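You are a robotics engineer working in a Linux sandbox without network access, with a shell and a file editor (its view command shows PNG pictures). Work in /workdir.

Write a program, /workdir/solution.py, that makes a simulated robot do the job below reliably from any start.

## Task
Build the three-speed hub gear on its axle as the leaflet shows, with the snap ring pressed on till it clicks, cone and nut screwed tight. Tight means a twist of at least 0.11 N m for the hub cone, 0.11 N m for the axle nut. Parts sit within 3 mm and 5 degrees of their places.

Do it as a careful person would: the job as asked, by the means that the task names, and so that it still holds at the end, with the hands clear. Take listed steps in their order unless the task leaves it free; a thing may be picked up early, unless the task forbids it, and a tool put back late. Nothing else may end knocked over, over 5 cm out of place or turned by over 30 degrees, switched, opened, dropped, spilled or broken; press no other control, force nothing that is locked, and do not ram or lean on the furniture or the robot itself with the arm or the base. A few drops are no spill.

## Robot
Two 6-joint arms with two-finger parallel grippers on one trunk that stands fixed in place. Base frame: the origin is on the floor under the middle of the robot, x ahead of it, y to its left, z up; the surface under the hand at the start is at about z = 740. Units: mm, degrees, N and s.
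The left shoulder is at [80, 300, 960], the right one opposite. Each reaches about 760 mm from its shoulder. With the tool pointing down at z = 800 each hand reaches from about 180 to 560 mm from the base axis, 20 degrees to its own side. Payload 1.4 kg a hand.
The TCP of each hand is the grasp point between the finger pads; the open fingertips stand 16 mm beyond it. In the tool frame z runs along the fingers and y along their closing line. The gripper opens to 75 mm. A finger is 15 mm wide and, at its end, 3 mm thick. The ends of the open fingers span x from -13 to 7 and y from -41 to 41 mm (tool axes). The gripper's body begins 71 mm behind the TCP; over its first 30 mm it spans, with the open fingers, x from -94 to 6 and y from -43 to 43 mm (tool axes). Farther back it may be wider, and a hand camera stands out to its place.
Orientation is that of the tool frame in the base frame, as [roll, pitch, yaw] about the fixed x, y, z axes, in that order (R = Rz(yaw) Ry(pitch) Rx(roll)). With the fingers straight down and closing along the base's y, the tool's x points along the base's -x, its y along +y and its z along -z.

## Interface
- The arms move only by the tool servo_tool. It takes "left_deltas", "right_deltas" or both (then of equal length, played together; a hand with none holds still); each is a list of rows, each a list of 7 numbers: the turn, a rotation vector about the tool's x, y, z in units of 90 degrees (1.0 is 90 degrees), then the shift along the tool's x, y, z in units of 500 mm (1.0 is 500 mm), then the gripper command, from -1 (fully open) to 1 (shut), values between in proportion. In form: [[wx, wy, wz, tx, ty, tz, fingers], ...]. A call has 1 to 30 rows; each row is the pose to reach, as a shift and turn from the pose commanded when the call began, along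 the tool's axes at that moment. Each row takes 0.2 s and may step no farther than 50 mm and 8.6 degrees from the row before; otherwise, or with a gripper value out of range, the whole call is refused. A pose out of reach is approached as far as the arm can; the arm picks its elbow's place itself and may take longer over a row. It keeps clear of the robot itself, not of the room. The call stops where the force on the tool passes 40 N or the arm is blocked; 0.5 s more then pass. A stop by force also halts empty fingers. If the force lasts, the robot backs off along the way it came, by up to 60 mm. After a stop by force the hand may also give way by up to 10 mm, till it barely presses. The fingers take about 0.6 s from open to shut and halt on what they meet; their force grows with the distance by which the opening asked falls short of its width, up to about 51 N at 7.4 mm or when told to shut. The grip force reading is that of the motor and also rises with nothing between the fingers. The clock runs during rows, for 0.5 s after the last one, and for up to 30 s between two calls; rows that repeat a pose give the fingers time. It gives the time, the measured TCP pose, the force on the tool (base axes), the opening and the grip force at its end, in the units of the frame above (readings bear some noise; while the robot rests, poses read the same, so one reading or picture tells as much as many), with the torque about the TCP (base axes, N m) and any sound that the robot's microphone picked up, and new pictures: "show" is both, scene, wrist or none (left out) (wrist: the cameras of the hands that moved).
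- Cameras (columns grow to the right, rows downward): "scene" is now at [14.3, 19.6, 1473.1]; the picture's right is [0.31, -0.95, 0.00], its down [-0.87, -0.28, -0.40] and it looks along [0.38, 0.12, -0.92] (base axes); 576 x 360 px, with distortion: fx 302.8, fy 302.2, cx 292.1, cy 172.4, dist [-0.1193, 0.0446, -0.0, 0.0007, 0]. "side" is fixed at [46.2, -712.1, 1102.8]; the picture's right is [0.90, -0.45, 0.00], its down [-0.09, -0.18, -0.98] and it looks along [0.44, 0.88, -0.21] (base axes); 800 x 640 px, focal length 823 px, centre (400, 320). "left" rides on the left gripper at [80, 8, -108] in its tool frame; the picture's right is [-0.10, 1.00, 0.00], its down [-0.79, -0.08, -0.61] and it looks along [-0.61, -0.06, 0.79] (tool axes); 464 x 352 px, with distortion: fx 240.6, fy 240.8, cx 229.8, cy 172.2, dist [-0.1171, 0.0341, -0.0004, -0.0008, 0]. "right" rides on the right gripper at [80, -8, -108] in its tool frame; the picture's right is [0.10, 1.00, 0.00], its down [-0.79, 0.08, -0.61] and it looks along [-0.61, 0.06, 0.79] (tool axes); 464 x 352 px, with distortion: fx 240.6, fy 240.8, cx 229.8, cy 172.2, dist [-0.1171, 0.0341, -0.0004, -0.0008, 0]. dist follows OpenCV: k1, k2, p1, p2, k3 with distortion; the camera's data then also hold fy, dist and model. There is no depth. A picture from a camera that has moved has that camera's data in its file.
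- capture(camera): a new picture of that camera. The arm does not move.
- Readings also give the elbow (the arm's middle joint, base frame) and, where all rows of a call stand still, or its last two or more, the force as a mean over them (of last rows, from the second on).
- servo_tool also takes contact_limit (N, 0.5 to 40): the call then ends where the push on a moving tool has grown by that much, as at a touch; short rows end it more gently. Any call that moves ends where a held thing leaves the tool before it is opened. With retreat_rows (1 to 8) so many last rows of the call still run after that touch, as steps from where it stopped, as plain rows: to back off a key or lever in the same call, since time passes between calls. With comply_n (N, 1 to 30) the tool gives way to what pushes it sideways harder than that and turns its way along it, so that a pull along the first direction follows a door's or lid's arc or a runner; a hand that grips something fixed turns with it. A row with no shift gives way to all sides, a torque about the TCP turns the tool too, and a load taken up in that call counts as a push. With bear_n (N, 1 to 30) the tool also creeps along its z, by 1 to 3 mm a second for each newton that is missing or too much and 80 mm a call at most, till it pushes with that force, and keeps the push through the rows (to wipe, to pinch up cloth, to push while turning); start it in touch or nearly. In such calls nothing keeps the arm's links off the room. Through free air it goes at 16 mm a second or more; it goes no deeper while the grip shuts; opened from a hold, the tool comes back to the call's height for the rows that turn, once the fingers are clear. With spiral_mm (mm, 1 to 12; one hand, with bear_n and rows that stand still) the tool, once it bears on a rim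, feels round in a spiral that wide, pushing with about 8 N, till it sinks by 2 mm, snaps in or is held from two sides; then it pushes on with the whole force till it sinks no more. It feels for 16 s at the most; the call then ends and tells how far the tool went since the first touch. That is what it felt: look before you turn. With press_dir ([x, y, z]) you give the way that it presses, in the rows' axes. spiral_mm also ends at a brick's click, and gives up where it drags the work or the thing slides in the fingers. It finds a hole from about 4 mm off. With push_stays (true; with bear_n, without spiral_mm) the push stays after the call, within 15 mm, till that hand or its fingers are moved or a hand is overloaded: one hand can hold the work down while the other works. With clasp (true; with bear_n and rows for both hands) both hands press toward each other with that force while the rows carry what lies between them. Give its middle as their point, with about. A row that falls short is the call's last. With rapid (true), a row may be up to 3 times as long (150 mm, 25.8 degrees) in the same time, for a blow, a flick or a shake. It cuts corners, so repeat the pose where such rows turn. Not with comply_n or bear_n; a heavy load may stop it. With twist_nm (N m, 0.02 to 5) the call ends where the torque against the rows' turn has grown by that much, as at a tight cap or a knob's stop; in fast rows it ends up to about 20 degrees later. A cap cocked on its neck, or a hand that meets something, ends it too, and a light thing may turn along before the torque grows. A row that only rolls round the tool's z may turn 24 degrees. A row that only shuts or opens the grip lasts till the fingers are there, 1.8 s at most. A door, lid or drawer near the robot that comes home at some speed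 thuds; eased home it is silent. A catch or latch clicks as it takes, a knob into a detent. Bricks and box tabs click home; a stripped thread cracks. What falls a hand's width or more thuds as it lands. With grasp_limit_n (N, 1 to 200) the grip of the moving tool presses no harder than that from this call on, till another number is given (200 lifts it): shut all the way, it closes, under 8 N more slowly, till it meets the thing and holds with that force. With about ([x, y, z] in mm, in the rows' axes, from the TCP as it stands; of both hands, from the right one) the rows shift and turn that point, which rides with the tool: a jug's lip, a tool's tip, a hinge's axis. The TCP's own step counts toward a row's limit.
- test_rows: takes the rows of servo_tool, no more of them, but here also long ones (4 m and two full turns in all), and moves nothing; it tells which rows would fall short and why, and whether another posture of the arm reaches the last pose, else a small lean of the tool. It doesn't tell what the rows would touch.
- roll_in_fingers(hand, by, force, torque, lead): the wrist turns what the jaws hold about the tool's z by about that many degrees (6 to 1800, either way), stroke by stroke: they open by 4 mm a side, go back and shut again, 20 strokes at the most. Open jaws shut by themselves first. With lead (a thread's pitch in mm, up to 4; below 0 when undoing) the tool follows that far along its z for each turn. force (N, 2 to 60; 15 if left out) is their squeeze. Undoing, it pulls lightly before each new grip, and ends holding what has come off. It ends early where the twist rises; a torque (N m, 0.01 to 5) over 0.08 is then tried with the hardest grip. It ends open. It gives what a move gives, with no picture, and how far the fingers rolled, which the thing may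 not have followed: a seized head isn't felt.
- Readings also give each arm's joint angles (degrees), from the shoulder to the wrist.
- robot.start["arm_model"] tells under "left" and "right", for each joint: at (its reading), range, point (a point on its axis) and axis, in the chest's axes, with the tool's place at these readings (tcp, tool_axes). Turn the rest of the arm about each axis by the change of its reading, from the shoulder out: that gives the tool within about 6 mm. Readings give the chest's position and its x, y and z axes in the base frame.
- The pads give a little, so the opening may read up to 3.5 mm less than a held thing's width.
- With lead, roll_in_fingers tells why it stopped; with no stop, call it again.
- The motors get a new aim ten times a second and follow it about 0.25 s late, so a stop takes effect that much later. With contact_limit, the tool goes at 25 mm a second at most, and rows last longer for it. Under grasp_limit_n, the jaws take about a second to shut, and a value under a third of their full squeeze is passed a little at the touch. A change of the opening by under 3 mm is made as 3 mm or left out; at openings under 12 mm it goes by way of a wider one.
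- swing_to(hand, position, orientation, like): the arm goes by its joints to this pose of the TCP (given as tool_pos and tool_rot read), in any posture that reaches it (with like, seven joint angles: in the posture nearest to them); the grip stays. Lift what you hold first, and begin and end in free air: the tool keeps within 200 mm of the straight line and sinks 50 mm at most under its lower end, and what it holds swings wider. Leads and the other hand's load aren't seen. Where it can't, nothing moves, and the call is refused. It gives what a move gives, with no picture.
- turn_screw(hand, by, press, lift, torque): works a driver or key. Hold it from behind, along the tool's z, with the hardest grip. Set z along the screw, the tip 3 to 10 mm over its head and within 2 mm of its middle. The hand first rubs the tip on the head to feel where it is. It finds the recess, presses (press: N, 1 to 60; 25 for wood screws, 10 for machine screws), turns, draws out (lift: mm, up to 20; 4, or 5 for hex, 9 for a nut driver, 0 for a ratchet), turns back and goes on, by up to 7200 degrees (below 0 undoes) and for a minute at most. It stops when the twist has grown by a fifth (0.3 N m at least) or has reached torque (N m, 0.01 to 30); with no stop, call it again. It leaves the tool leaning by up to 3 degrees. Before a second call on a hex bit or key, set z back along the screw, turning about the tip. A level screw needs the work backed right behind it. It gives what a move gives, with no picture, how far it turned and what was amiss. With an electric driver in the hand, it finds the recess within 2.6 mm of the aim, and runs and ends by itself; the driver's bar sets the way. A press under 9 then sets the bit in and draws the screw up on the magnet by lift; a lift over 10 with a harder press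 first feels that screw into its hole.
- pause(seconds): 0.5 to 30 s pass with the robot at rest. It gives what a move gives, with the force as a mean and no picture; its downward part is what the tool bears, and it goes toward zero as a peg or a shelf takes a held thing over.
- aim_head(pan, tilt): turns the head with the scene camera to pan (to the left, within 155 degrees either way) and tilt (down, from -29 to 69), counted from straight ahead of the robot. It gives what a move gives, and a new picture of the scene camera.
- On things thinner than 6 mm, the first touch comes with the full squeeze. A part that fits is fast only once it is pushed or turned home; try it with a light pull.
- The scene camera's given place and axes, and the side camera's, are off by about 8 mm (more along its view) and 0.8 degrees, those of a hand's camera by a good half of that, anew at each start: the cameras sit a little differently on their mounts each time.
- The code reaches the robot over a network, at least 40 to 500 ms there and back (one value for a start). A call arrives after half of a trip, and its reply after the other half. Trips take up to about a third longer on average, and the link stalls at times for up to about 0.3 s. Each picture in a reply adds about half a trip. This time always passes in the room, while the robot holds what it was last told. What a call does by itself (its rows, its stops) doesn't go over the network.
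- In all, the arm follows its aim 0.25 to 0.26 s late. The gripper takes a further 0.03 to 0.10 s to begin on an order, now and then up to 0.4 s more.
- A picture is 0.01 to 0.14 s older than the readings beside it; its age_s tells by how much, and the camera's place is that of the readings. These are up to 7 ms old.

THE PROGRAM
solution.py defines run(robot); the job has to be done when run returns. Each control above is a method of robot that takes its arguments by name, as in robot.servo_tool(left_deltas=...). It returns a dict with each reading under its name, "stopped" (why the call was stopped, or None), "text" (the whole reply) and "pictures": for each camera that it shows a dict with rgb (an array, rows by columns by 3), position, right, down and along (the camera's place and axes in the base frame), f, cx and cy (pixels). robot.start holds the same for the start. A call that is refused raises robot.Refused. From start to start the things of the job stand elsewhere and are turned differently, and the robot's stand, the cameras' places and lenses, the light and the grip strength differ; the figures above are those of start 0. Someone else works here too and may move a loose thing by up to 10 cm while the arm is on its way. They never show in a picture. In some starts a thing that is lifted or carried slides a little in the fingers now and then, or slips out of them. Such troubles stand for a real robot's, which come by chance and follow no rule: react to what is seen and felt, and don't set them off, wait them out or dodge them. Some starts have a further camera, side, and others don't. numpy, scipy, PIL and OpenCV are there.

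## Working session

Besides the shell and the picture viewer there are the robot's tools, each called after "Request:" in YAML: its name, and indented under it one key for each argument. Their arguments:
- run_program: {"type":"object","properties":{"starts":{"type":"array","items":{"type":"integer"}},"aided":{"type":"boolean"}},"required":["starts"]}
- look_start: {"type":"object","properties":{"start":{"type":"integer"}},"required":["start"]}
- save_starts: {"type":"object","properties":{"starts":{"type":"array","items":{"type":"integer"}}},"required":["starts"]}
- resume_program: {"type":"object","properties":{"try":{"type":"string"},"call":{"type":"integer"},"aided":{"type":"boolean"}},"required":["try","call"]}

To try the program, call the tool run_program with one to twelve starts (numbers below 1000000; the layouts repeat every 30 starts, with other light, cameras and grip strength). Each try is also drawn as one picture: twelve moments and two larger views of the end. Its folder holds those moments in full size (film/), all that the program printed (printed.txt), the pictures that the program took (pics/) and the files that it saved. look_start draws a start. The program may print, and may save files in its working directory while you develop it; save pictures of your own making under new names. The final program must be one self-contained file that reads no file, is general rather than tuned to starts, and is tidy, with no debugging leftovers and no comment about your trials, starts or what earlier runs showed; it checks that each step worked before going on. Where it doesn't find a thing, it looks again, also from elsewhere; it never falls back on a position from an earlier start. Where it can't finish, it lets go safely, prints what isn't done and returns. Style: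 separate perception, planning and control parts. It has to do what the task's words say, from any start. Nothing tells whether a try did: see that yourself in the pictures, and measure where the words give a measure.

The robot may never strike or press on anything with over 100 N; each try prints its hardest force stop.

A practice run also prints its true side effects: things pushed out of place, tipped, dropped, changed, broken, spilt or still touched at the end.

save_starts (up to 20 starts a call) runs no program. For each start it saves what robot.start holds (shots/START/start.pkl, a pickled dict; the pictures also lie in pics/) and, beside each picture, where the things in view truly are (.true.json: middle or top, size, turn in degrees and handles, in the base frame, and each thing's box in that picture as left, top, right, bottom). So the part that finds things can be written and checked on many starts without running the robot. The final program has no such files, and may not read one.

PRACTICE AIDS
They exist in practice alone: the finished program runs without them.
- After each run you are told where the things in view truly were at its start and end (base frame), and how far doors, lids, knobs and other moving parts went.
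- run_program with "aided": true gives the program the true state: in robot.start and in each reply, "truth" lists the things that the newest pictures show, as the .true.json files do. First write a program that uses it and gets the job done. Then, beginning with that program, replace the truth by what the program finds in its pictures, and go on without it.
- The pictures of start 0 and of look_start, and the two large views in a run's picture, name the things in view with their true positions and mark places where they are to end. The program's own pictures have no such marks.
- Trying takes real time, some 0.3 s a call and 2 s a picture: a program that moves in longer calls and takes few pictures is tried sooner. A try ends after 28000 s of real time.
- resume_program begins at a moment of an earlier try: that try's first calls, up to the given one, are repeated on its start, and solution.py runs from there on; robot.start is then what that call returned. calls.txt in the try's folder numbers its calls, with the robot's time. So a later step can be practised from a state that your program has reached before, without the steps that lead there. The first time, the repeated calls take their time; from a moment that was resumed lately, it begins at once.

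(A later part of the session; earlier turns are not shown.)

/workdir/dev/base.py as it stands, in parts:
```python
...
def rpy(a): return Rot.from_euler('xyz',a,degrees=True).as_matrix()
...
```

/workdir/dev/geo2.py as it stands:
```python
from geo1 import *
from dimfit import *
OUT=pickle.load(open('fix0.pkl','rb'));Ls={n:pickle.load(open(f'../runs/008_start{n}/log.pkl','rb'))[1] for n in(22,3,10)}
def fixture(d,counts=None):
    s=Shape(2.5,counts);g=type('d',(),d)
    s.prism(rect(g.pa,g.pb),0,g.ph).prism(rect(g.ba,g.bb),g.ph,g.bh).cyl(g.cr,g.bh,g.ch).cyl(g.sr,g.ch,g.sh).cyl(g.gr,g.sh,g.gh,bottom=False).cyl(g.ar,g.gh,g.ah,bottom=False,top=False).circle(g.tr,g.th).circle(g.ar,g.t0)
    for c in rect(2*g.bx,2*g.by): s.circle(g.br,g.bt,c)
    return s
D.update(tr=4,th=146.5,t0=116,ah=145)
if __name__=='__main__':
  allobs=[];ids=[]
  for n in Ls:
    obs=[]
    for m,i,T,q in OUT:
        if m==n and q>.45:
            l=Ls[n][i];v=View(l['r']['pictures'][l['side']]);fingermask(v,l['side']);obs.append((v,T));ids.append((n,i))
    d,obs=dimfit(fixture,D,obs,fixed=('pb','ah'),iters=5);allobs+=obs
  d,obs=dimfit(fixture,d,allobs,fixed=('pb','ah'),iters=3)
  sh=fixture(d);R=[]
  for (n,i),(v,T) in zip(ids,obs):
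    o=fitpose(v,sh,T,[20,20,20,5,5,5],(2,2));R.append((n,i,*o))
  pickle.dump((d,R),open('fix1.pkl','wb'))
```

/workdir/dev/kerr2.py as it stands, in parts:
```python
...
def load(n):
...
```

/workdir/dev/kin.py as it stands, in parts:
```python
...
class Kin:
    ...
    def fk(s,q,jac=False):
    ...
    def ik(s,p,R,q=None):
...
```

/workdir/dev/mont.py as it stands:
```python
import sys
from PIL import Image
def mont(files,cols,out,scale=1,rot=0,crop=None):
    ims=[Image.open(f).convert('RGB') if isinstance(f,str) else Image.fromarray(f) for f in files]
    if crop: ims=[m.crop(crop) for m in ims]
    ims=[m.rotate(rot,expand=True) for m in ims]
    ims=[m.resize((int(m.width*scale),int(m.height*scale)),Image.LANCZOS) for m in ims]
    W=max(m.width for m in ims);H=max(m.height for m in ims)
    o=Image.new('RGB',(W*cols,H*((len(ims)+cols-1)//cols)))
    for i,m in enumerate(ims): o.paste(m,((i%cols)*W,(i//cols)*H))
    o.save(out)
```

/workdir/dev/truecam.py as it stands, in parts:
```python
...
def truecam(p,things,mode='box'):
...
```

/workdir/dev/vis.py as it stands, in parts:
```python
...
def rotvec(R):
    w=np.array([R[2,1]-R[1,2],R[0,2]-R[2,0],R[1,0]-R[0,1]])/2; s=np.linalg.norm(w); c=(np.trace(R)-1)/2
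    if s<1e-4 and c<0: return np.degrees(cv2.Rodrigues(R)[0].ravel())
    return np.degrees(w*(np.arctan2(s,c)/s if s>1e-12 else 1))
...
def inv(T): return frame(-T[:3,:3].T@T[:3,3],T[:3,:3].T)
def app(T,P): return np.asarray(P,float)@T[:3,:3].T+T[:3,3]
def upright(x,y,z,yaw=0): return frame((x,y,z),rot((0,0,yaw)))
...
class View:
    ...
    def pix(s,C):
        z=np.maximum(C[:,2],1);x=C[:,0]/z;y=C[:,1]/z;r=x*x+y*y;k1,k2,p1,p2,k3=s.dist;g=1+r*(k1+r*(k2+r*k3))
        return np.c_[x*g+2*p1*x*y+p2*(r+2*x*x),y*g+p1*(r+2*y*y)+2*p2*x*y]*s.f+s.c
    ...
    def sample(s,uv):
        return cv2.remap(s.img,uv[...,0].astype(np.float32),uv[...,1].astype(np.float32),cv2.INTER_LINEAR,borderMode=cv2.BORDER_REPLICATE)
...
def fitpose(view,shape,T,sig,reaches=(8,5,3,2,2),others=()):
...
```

View /workdir/pics/a.png

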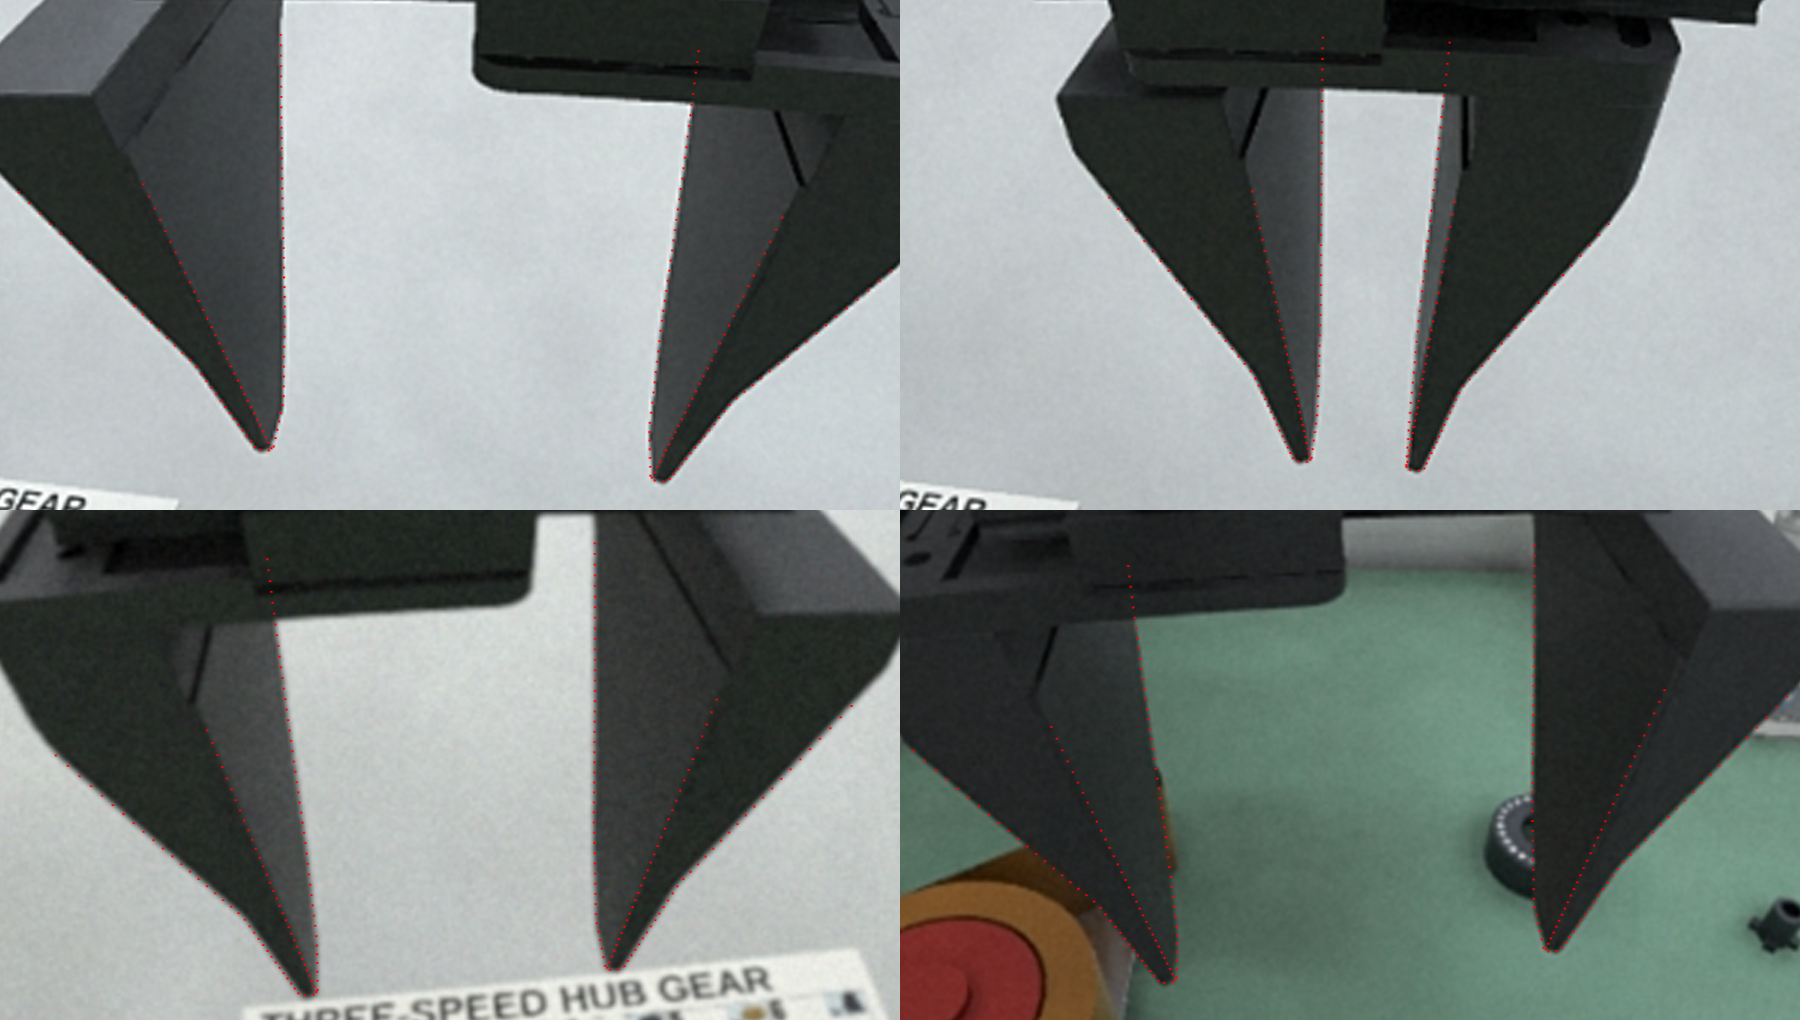

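```bash
cd /workdir/dev
cat > stiff.py <<'E'
from kin import *
np.set_printoptions(precision=2,suppress=True,linewidth=200)
for f in('007_start22','008_start3','008_start10'):
  s,L=pickle.load(open(f'../runs/{f}/log.pkl','rb'))
  for side in('left','right'):
    k=Kin(s,side);X=[];Y=[]
    for l in L:
        r=l['r']
        if l['side']!=side or side+'_tool_pos' not in r or l['tag']=='other':continue
        q=k.ik(np.array(r[side+'_tool_pos']),rpy(r[side+'_tool_rot']),np.array(r[side+'_joint angles'])[k.idx])[0];qc=k.ik(*l['cmd'],q)[0]
        p,R,A,P=k.fk(q,True);J=np.c_[np.cross(A,p-P)/1000,A]
        X.append(qc-q);Y.append(-J@np.r_[r[side+'_wrist_force'],r[side+'_wrist_torque']])
    X=np.array(X);Y=np.array(Y)
    print(f,side,'kp',np.array([np.polyfit(np.radians(X[:,i]),Y[:,i],1)[0] for i in range(6)]),'corr',np.array([np.corrcoef(X[:,i],Y[:,i])[0,1] for i in range(6)]),'\n   lag lo',np.percentile(X,10,0),'hi',np.percentile(X,90,0))
E
python3 stiff.py
cat > fxall.py <<'E'
from truecam import truecam
from geo2 import *
import json
d,_=pickle.load(open('fix1.pkl','rb'));sh=fixture(d);F={}
for i in range(30):
    s=pickle.load(open(f'../shots/{i}/start.pkl','rb'));th=json.load(open(f'../shots/{i}/pics/000_scene.true.json'))['things']
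    v=View(truecam(s['pictures']['scene'],th,'cyl')[0]);pl=[t for t in th if t['name']=='cage plate'][0];Tt=upright(*pl['centre'][:2],740,pl['yaw']+50)
    u,w=np.meshgrid(np.arange(-200,200,2.),np.arange(0,260,2.));P=app(Tt,np.c_[u.ravel(),w.ravel(),0*u.ravel()+8])
    im=v.sample(v.pix(app(inv(v.T),P)).reshape(*u.shape,2));sc=cv2.blur(((im[...,2]-im[...,1])/(im.sum(2)+10)).clip(-.1,.08),(32,48))
    j=np.unravel_index(sc.argmax(),sc.shape);c=P[j[0]*u.shape[1]+j[1]]
    best=max(((o:=fitpose(v,sh,inv(v.T)@upright(c[0]+dx,c[1],740,pl['yaw']+50+dy),[9,9,.01,.01,.01,9],(4,3,2,2)))[2],dx,dy,o[0].tobytes()) for dx in(-10,0) for dy in(-8,0,8))
    T=v.T@np.frombuffer(best[3]).reshape(4,4);x,y=T[:2,3];F[i]=(x,y,rotvec(T[:3,:3])[2])
    print(i,'%.0f %.0f yaw %.0f q%.2f  dL %.0f dR %.0f'%(*F[i],best[0],np.hypot(x-60,y-300),np.hypot(x-60,y+300)),end=' | ' if i%3<2 else '\n')
pickle.dump(F,open('fixtures.pkl','wb'))
E
python3 fxall.py
```

```text
007_start22 left kp [ 48.39   8.38 190.01 -16.61  -1.39   4.59] corr [ 0.28  0.08  0.75 -0.2  -0.06  0.77] 
   lag lo [ 0.02 -0.33 -0.34 -0.59 -0.18 -0.66] hi [0.21 0.29 0.21 0.67 0.46 0.46]
007_start22 right kp [ 70.28  -9.12 213.56 -18.53  -4.49   5.5 ] corr [ 0.44 -0.07  0.73 -0.21 -0.21  0.8 ] 
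   lag lo [-0.06 -0.3  -0.28 -0.64 -0.13 -0.47] hi [0.18 0.27 0.23 0.59 0.52 0.47]
008_start3 left kp [-138.28  -18.39   85.56  -35.95    9.45   -3.05] corr [-0.46 -0.27  0.61 -0.76  0.6  -0.18] 
   lag lo [-0.07 -0.34 -0.91 -1.35 -0.66 -0.51] hi [0.12 0.72 0.19 1.3  0.84 0.59]
008_start3 right kp [ -0.34 -39.02 134.18 -41.88   3.6    0.58] corr [-0.   -0.41  0.66 -0.82  0.29  0.06] 
   lag lo [-0.16 -0.4  -0.57 -1.21 -0.67 -0.7 ] hi [0.1  0.39 0.34 0.95 0.84 0.61]
008_start10 left kp [ 30.92 -32.16 121.61 -42.55   4.98   0.5 ] corr [ 0.17 -0.37  0.62 -0.87  0.39  0.05] 
   lag lo [-0.03 -0.47 -0.42 -1.34 -0.7  -0.62] hi [0.13 0.43 0.45 0.99 0.74 0.61]
008_start10 right kp [ 29.08 -33.77  74.75 -43.51   7.16   1.58] corr [ 0.13 -0.42  0.65 -0.83  0.46  0.1 ] 
   lag lo [-0.1  -0.42 -1.21 -1.27 -0.61 -0.54] hi [0.08 0.82 0.48 1.59 0.75 0.61]
0 460 81 yaw -0 q0.67  dL 455 dR 552 | 1 461 82 yaw 0 q0.70  dL 456 dR 554 | 2 410 -68 yaw -0 q0.68  dL 508 dR 420
3 410 -69 yaw 0 q0.69  dL 508 dR 419 | 4 410 31 yaw 0 q0.71  dL 441 dR 482 | 5 511 -18 yaw 0 q0.70  dL 552 dR 532
6 510 31 yaw -0 q0.65  dL 524 dR 558 | 7 511 131 yaw 0 q0.72  dL 481 dR 624 | 8 455 -338 yaw -43 q0.52  dL 751 dR 397
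9 510 31 yaw -1 q0.66  dL 525 dR 559 | 10 459 82 yaw 0 q0.68  dL 455 dR 552 | 11 461 82 yaw -1 q0.65  dL 456 dR 554
12 410 132 yaw 0 q0.75  dL 389 dR 556 | 13 410 -19 yaw -0 q0.70  dL 474 dR 449 | 14 459 131 yaw -0 q0.73  dL 434 dR 588
15 510 81 yaw -1 q0.66  dL 501 dR 590 | 16 460 -18 yaw 0 q0.75  dL 511 dR 489 | 17 460 81 yaw -0 q0.66  dL 456 dR 552
18 410 82 yaw 0 q0.74  dL 412 dR 518 | 19 460 -70 yaw -0 q0.64  dL 545 dR 462 | 20 460 130 yaw -0 q0.69  dL 435 dR 588
21 459 182 yaw 0 q0.69  dL 416 dR 626 | 22 410 81 yaw -0 q0.67  dL 413 dR 518 | 23 510 -18 yaw 1 q0.74  dL 551 dR 531
24 461 82 yaw 0 q0.74  dL 456 dR 554 | 25 459 81 yaw 0 q0.71  dL 456 dR 552 | 26 460 -119 yaw -0 q0.72  dL 579 dR 439
27 410 81 yaw -0 q0.67  dL 413 dR 518 | 28 410 32 yaw -0 q0.70  dL 441 dR 483 | 29 511 -69 yaw -0 q0.76  dL 582 dR 506
```

```bash
cd /workdir
cat > src/10_geometry.py <<'E'
# ---------------------------------------------------------------------------
# Geometry: millimetres and degrees, poses as 4 x 4 matrices
# ---------------------------------------------------------------------------

TABLE = 740.0
UP = np.array([0.0, 0.0, 1.0])


def rot(vector):
    """Rotation matrix of a rotation vector."""
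    return cv2.Rodrigues(np.radians(np.asarray(vector, float)))[0]


def rotvec(R):
    """Rotation vector of a rotation matrix."""
    w = np.array([R[2, 1] - R[1, 2], R[0, 2] - R[2, 0], R[1, 0] - R[0, 1]]) / 2
    sine, cosine = np.linalg.norm(w), (np.trace(R) - 1) / 2
    if sine < 1e-4 and cosine < 0:
        return np.degrees(cv2.Rodrigues(R)[0].ravel())
    return np.degrees(w * (np.arctan2(sine, cosine) / sine if sine > 1e-12 else 1))


def frame(position=(0, 0, 0), R=None):
    T = np.eye(4)
    T[:3, 3] = position
    if R is not None:
        T[:3, :3] = R
    return T


def twist(x):
    """Pose of a shift x[:3] and a rotation vector x[3:]."""
    return frame(x[:3], rot(x[3:6]))


def untwist(T):
    return np.r_[T[:3, 3], rotvec(T[:3, :3])]


def inv(T):
    return frame(-T[:3, :3].T @ T[:3, 3], T[:3, :3].T)


def apply(T, points):
    return np.asarray(points, float) @ T[:3, :3].T + T[:3, 3]


def shifted(T, shift):
    """T moved along the axes of the base frame."""
    return frame(shift) @ T


def raised(T, height):
    return shifted(T, UP * height)


def turned(T, vector, about):
    """T turned by a rotation vector about a point of the base frame."""
    return frame(about, rot(vector)) @ frame(-np.asarray(about, float)) @ T


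def between(A, B, part):
    """The pose that lies the given part of the way from A to B."""
    R = A[:3, :3] @ rot(rotvec(A[:3, :3].T @ B[:3, :3]) * part)
    return frame(A[:3, 3] + (B[:3, 3] - A[:3, 3]) * part, R)


def upright(position, yaw=0.0):
    return frame(position, rot(UP * yaw))


def leaning(position, azimuth, pitch):
    """Tool pose with a level closing line, the fingers leaning out by pitch toward azimuth."""
    return frame(position, rot(UP * azimuth) @ rot((0, -pitch, 0)) @ np.diag([-1.0, 1.0, -1.0]))


def heading(vector):
    return np.degrees(np.arctan2(vector[1], vector[0]))


def direction(azimuth):
    return rot(UP * azimuth)[:, 0]


def yaw_of(T):
    return np.degrees(np.arctan2(T[1, 0] - T[0, 1], T[0, 0] + T[1, 1]))


def tilt_of(T):
    return np.degrees(np.arccos(np.clip(T[2, 2], -1, 1)))


def azimuth_of(tool):
    return heading(tool[:3, 1]) - 90


def wrap(angle, period=360.0):
    return (angle + period / 2) % period - period / 2


def norm(vector):
    return float(np.linalg.norm(vector))


def ngon(radius, corners, phase=0.0, centre=(0, 0)):
    angles = np.radians(phase) + np.arange(corners) * 2 * np.pi / corners
    return np.c_[np.cos(angles), np.sin(angles)] * radius + centre


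def rectangle(length, width, centre=(0, 0), yaw=0.0):
    corners = np.array([[1, 1], [-1, 1], [-1, -1], [1, -1]]) * (length / 2, width / 2)
    return corners @ rot(UP * yaw)[:2, :2].T + centre


E
cat > src/20_kinematics.py <<'E'
# ---------------------------------------------------------------------------
# Kinematics
# ---------------------------------------------------------------------------

class Chain:
    """Nominal kinematics of one arm. Joints: swivel, shoulder, elbow, wrist pitch, yaw and roll."""

    AXES = (2, 1, 1, 1, 0, 2)
    MASSES = np.array([0.0, 1.47, 0.98, 0.47, 0.40, 0.70])

    def __init__(self, model, chest):
        real = [i for i, axis in enumerate(model["axis"]) if norm(axis) > 0.5]
        points = np.array(model["point"])[real] + chest
        axes = np.array(model["axis"])[real]
        tool = frame(np.array(model["tcp"]) + chest, rot(rotvec(np.array(model["tool_axes"]).T)))
        wrist = points[5] + axes[5] * np.dot(points[4] - points[5], axes[5])
        self.base = np.r_[points[0, :2], points[1, 2]]
        self.links = np.zeros((6, 3))
        self.links[0] = self.base
        self.links[1, 0] = norm(points[1] - self.base)
        self.links[2:5, 2] = [norm(points[2] - points[1]), norm(points[3] - points[2]), norm(wrist - points[3])]
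        self.tip = -apply(inv(tool), wrist)
        self.centres = np.r_[self.links[1:] / 2, [UP * 0.45 * self.tip[2]]]
        at = self.joints(tool)
        signs = np.sign([np.dot(T[:3, k], a) for T, k, a in zip(self.frames(at), self.AXES, axes)])
        travel = np.array(model["range"])[real] - np.array(model["at"])[real, None]
        self.limits = np.sort(at[:, None] + signs[:, None] * travel, axis=1)
        self.limits[2, 0] = 0.0

    def frames(self, q):
        """Frames of the six links and of the tool."""
        T, out = np.eye(4), []
        for link, axis, angle in zip(self.links, self.AXES, np.radians(q)):
            i, j = (axis + 1) % 3, (axis + 2) % 3
            step = frame(link)
            step[i, i] = step[j, j] = math.cos(angle)
            step[j, i] = math.sin(angle)
            step[i, j] = -step[j, i]
            T = T @ step
            out.append(T)
        return np.array(out + [T @ frame(self.tip)])

    def tool(self, q):
        return self.frames(q)[6]

    def joints(self, T):
        """Joint angles for a tool pose; out of reach the elbow comes out straight."""
        wrist = T[:3, 3] - T[:3, :3] @ self.tip - self.base
        swivel = math.atan2(wrist[1], wrist[0])
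        cos, sin = math.cos(swivel), math.sin(swivel)
        ahead, aside = cos * T[0] + sin * T[1], cos * T[1] - sin * T[0]
        lean = math.atan2(ahead[2], T[2, 2]) % (2 * math.pi)
        upper, fore, hand = self.links[2:5, 2]
        out = math.hypot(wrist[0], wrist[1]) - self.links[1, 0] - hand * math.sin(lean)
        up = wrist[2] - hand * math.cos(lean)
        elbow = math.acos(min(1, max(-1, (out ** 2 + up ** 2 - upper ** 2 - fore ** 2) / (2 * upper * fore))))
        shoulder = math.atan2(out, up) - math.atan2(fore * math.sin(elbow), upper + fore * math.cos(elbow))
        yaw = -math.asin(min(1, max(-1, aside[2])))
        return np.degrees([swivel, shoulder, elbow, lean - shoulder - elbow, yaw, math.atan2(aside[0], aside[1])])

    def margin(self, q):
        """Degrees between the joints and their nearest limit."""
        return min((q - self.limits[:, 0]).min(), (self.limits[:, 1] - q).min())

    def axes(self, frames):
        return frames[np.arange(6), :3, self.AXES]

    def gravity(self, q):
        """Torque (N m) of the arm's own weight about each joint."""
        frames = self.frames(q)
        centres = np.einsum("nij,nj->ni", frames[:6, :3, :3], self.centres) + frames[:6, :3, 3]
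        mass = np.cumsum(self.MASSES[::-1])[::-1]
        moment = np.cumsum((centres * self.MASSES[:, None])[::-1], axis=0)[::-1] - mass[:, None] * frames[:6, :3, 3]
        axes = self.axes(frames)
        return 9.81e-3 * (moment[:, 0] * axes[:, 1] - moment[:, 1] * axes[:, 0])

    def torques(self, q, force, moment=(0, 0, 0)):
        """Joint torques (N m) with which the TCP exerts a force and a moment."""
        frames = self.frames(q)
        levers = (frames[6, :3, 3] - frames[:6, :3, 3]) / 1000
        return (self.axes(frames) * (np.cross(levers, force) + moment)).sum(1)


E
cat > src/00_head.py <<'E'
"""Builds the three-speed hub gear on its axle."""

import itertools
import math

import cv2
import numpy as np
from scipy.spatial.transform import Rotation

E
cat > build.py <<'E'
#!/usr/bin/env python3
import sys,glob
s=''.join(open(f).read() for f in sorted(glob.glob('/workdir/src/*.py'))).rstrip()+'\n'
open('/workdir/dev/lib.py','w').write(s)
for f in sys.argv[1:]: s+='\n\n'+open('/workdir/dev/'+f).read()
compile(s,'solution.py','exec')
open('/workdir/solution.py','w').write(s)
E
chmod +x build.py; cat > dev/x_ctl.py <<'E'
import pickle
np.set_printoptions(precision=2,suppress=True,linewidth=200)
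LOG=[]
def run(robot):
  for side,sg in(('left',1),('right',-1)):
    ch=Chain(robot.start['arm_model'][side],np.array([0,0,960.]))
    def read(r): return frame(r[side+'_tool_pos'],Rotation.from_euler('xyz',r[side+'_tool_rot'],degrees=True).as_matrix())
    S={}
    def swing(T):
        r=robot.swing_to(hand=side,position=list(T[:3,3]),orientation=list(Rotation.from_matrix(T[:3,:3]).as_euler('xyz',degrees=True)));S['c']=T;S['r']=r;return r
    def send(Ts,tag,g=1,**kw):
        rows=[[*(x[3:]/90),*(x[:3]/500),g] for x in (untwist(inv(S['c'])@T) for T in Ts)]
        r=robot.servo_tool(**{side+'_deltas':[[float(a) for a in x] for x in rows]},show='none',**kw);S['c']=Ts[-1];S['r']=r
        LOG.append((side,tag,ch.joints(S['c']),ch.joints(read(r)),read(r),r[side+'_wrist_force'],r[side+'_wrist_torque'],r['clock']))
        if r['stopped']:print(r['stopped']);S['c']=read(r)
        return r
    T0=leaning([520,130*sg,930],-20*sg,42)
    r=swing(T0);print(side,'swing',ch.joints(T0)-ch.joints(read(r)),r['clock'],[k for k in r if side not in k])
    send([T0]*4,'shut')
    hi=np.array([.1,.3,.3,.55,.5,.6]);lo=-hi.copy()
    rng=np.random.default_rng(0)
    for i in range(14):
        T=shifted(T0,rng.uniform(-1,1,3)*(8 if i%4==0 else 2));qd=ch.joints(T);es=[]
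        for it in range(3):
            q=ch.joints(read(S['r']));e=qd-q;lag=ch.joints(S['c'])-q
            want=np.where(e>0,hi,lo);w=np.clip(np.abs(e)/.04,0,1);qc=qd+lag+(want-lag)*w
            r=send([between(S['c'],ch.tool(qc),.5),ch.tool(qc),ch.tool(qc)],'fine');q2=ch.joints(read(r));l2=qc-q2
            hi=np.where(e>.04,hi+.7*(l2-hi),hi);lo=np.where(e<-.04,lo+.7*(l2-lo),lo)
            es.append(read(r)[:3,3]-T[:3,3])
        r=robot.pause(seconds=3);S['r']=r
        print(*es,'drift',read(r)[:3,3]-T[:3,3]-es[-1])
    print(lo,hi)
    for p,P in((42,[480,-10] if sg>0 else [300,-420]),(10,[400,380] if sg>0 else [300,-420])):
        if sg>0: P=[440,390]
        T0=leaning([*P,800],heading(np.array(P)-ch.base[:2]),p)
        swing(raised(T0,100));send([raised(T0,100-10*k) for k in range(1,11)],'down')
        for z in range(-20,-100,-5):
            r=send([raised(T0,z+2),raised(T0,z),raised(T0,z)],'press%d'%p)
            if sg>0:print(p,z,read(r)[:3,3],LOG[-1][2]-LOG[-1][3],r[side+'_wrist_force'],r[side+'_wrist_torque'])
        send([raised(T0,z) for z in range(-80,100,20)],'up')
    swing(leaning([350,350*sg,950],0,20))
  pickle.dump(LOG,open('log.pkl','wb'))
E
./build.py x_ctl.py; cd dev; python3 - <<'E'
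from lib import *
import pickle
np.set_printoptions(precision=2,suppress=True,linewidth=200)
s=pickle.load(open('../shots/3/start.pkl','rb'))
for side in('left','right'):
    ch=Chain(s['arm_model'][side],np.array([0,0,960.]));print(ch.links.ravel(),ch.tip,ch.limits.ravel())
    T=leaning([500,100,800],-20,42);q=ch.joints(T);print(q,np.abs(ch.tool(q)-T).max(),ch.gravity(q))
E
```

```text
[ 60.   300.   960.    20.     0.     0.     0.     0.   263.95   0.     0.   252.29   0.     0.    73.97   0.     0.     0.  ] [ 44.05  -1.23 166.28] [-172.99  148.01  -88.    118.      0.    161.24  -74.24  101.76  -88.54   87.46 -118.42  117.58]
[-25.13  34.36  97.94   5.82  -3.43  -3.82] 1.1368683772161603e-13 [0.   9.56 4.76 0.99 0.02 0.  ]
[  60.   -300.    960.     20.      0.      0.      0.      0.    264.      0.      0.    252.26    0.      0.     73.95    0.      0.      0.  ] [ 44.02   0.44 166.38] [-148.    173.    -88.    118.      0.    161.25  -74.25  101.75  -87.93   88.07 -118.32  117.68]
[49.37 83.02  0.   79.37 38.77 63.13] 5.4471814407092864 [ 0.   13.92  5.47  0.41 -0.31 -0.  ]
```

```bash
cd /workdir && ls -la . src dev runs && cat build.py
```

```text
.:
total 60
drwxr-xr-x  8 agent agent 4096 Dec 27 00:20 .
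drwxr-xr-x 22 root  root  4096 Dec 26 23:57 ..
-rwxr-xr-x  1 agent agent  306 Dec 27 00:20 build.py
drwxr-xr-x  3 agent agent 4096 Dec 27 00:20 dev
drwxr-xr-x  2 agent agent 4096 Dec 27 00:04 pics
drwxr-xr-x 10 agent agent 4096 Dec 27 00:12 runs
drwxr-xr-x 42 agent agent 4096 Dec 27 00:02 shots
-rw-r--r--  1 agent agent  614 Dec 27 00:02 show0.py
-rw-r--r--  1 agent agent  610 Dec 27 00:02 show1.py
-rw-r--r--  1 agent agent 9843 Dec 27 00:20 solution.py
drwxr-xr-x  2 agent agent 4096 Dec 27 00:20 src
drwxr-xr-x  3 agent agent 4096 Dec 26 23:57 start0

dev:
total 192
drwxr-xr-x 3 agent agent  4096 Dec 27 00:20 .
drwxr-xr-x 8 agent agent  4096 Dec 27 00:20 ..
drwxr-xr-x 2 agent agent  4096 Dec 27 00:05 __pycache__
-rw-r--r-- 1 agent agent  2082 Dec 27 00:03 base.py
-rw-r--r-- 1 agent agent  1282 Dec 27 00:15 dimfit.py
-rw-r--r-- 1 agent agent  3292 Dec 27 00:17 fing.py
-rw-r--r-- 1 agent agent 26545 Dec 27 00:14 fix0.pkl
-rw-r--r-- 1 agent agent 71803 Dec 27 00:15 fix1.pkl
-rw-r--r-- 1 agent agent  1932 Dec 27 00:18 fixtures.pkl
-rw-r--r-- 1 agent agent   836 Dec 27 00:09 fx.py
-rw-r--r-- 1 agent agent  1185 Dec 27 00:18 fxall.py
-rw-r--r-- 1 agent agent  1736 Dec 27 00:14 geo1.py
-rw-r--r-- 1 agent agent  1094 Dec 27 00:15 geo2.py
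-rw-r--r-- 1 agent agent  1493 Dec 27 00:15 kerr.py
-rw-r--r-- 1 agent agent  3285 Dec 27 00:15 kerr2.py
-rw-r--r-- 1 agent agent  1319 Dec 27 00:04 kin.py
-rw-r--r-- 1 agent agent  7302 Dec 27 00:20 lib.py
-rw-r--r-- 1 agent agent   568 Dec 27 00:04 mont.py
-rw-r--r-- 1 agent agent   445 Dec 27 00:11 steps.py
-rw-r--r-- 1 agent agent   912 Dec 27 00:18 stiff.py
-rw-r--r-- 1 agent agent  1578 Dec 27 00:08 truecam.py
-rw-r--r-- 1 agent agent  7370 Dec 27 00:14 vis.py
-rw-r--r-- 1 agent agent  2539 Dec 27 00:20 x_ctl.py

runs:
total 40
drwxr-xr-x 10 agent agent 4096 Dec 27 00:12 .
drwxr-xr-x  8 agent agent 4096 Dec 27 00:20 ..
drwxr-xr-x  4 agent agent 4096 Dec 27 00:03 003_start0
drwxr-xr-x  4 agent agent 4096 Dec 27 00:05 004_start4
drwxr-xr-x  4 agent agent 4096 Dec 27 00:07 005_start4
drwxr-xr-x  4 agent agent 4096 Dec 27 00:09 006_start22
drwxr-xr-x  4 agent agent 4096 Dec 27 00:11 007_start22
drwxr-xr-x  4 agent agent 4096 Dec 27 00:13 008_start10
drwxr-xr-x  4 agent agent 4096 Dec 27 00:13 008_start22
drwxr-xr-x  4 agent agent 4096 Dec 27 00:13 008_start3

src:
total 24
drwxr-xr-x 2 agent agent 4096 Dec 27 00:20 .
drwxr-xr-x 8 agent agent 4096 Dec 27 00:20 ..
-rw-r--r-- 1 agent agent  158 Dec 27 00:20 00_head.py
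-rw-r--r-- 1 agent agent 3034 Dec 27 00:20 10_geometry.py
-rw-r--r-- 1 agent agent 4112 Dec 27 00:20 20_kinematics.py
#!/usr/bin/env python3
import sys,glob
s=''.join(open(f).read() for f in sorted(glob.glob('/workdir/src/*.py'))).rstrip()+'\n'
open('/workdir/dev/lib.py','w').write(s)
for f in sys.argv[1:]: s+='\n\n'+open('/workdir/dev/'+f).read()
compile(s,'solution.py','exec')
open('/workdir/solution.py','w').write(s)
```

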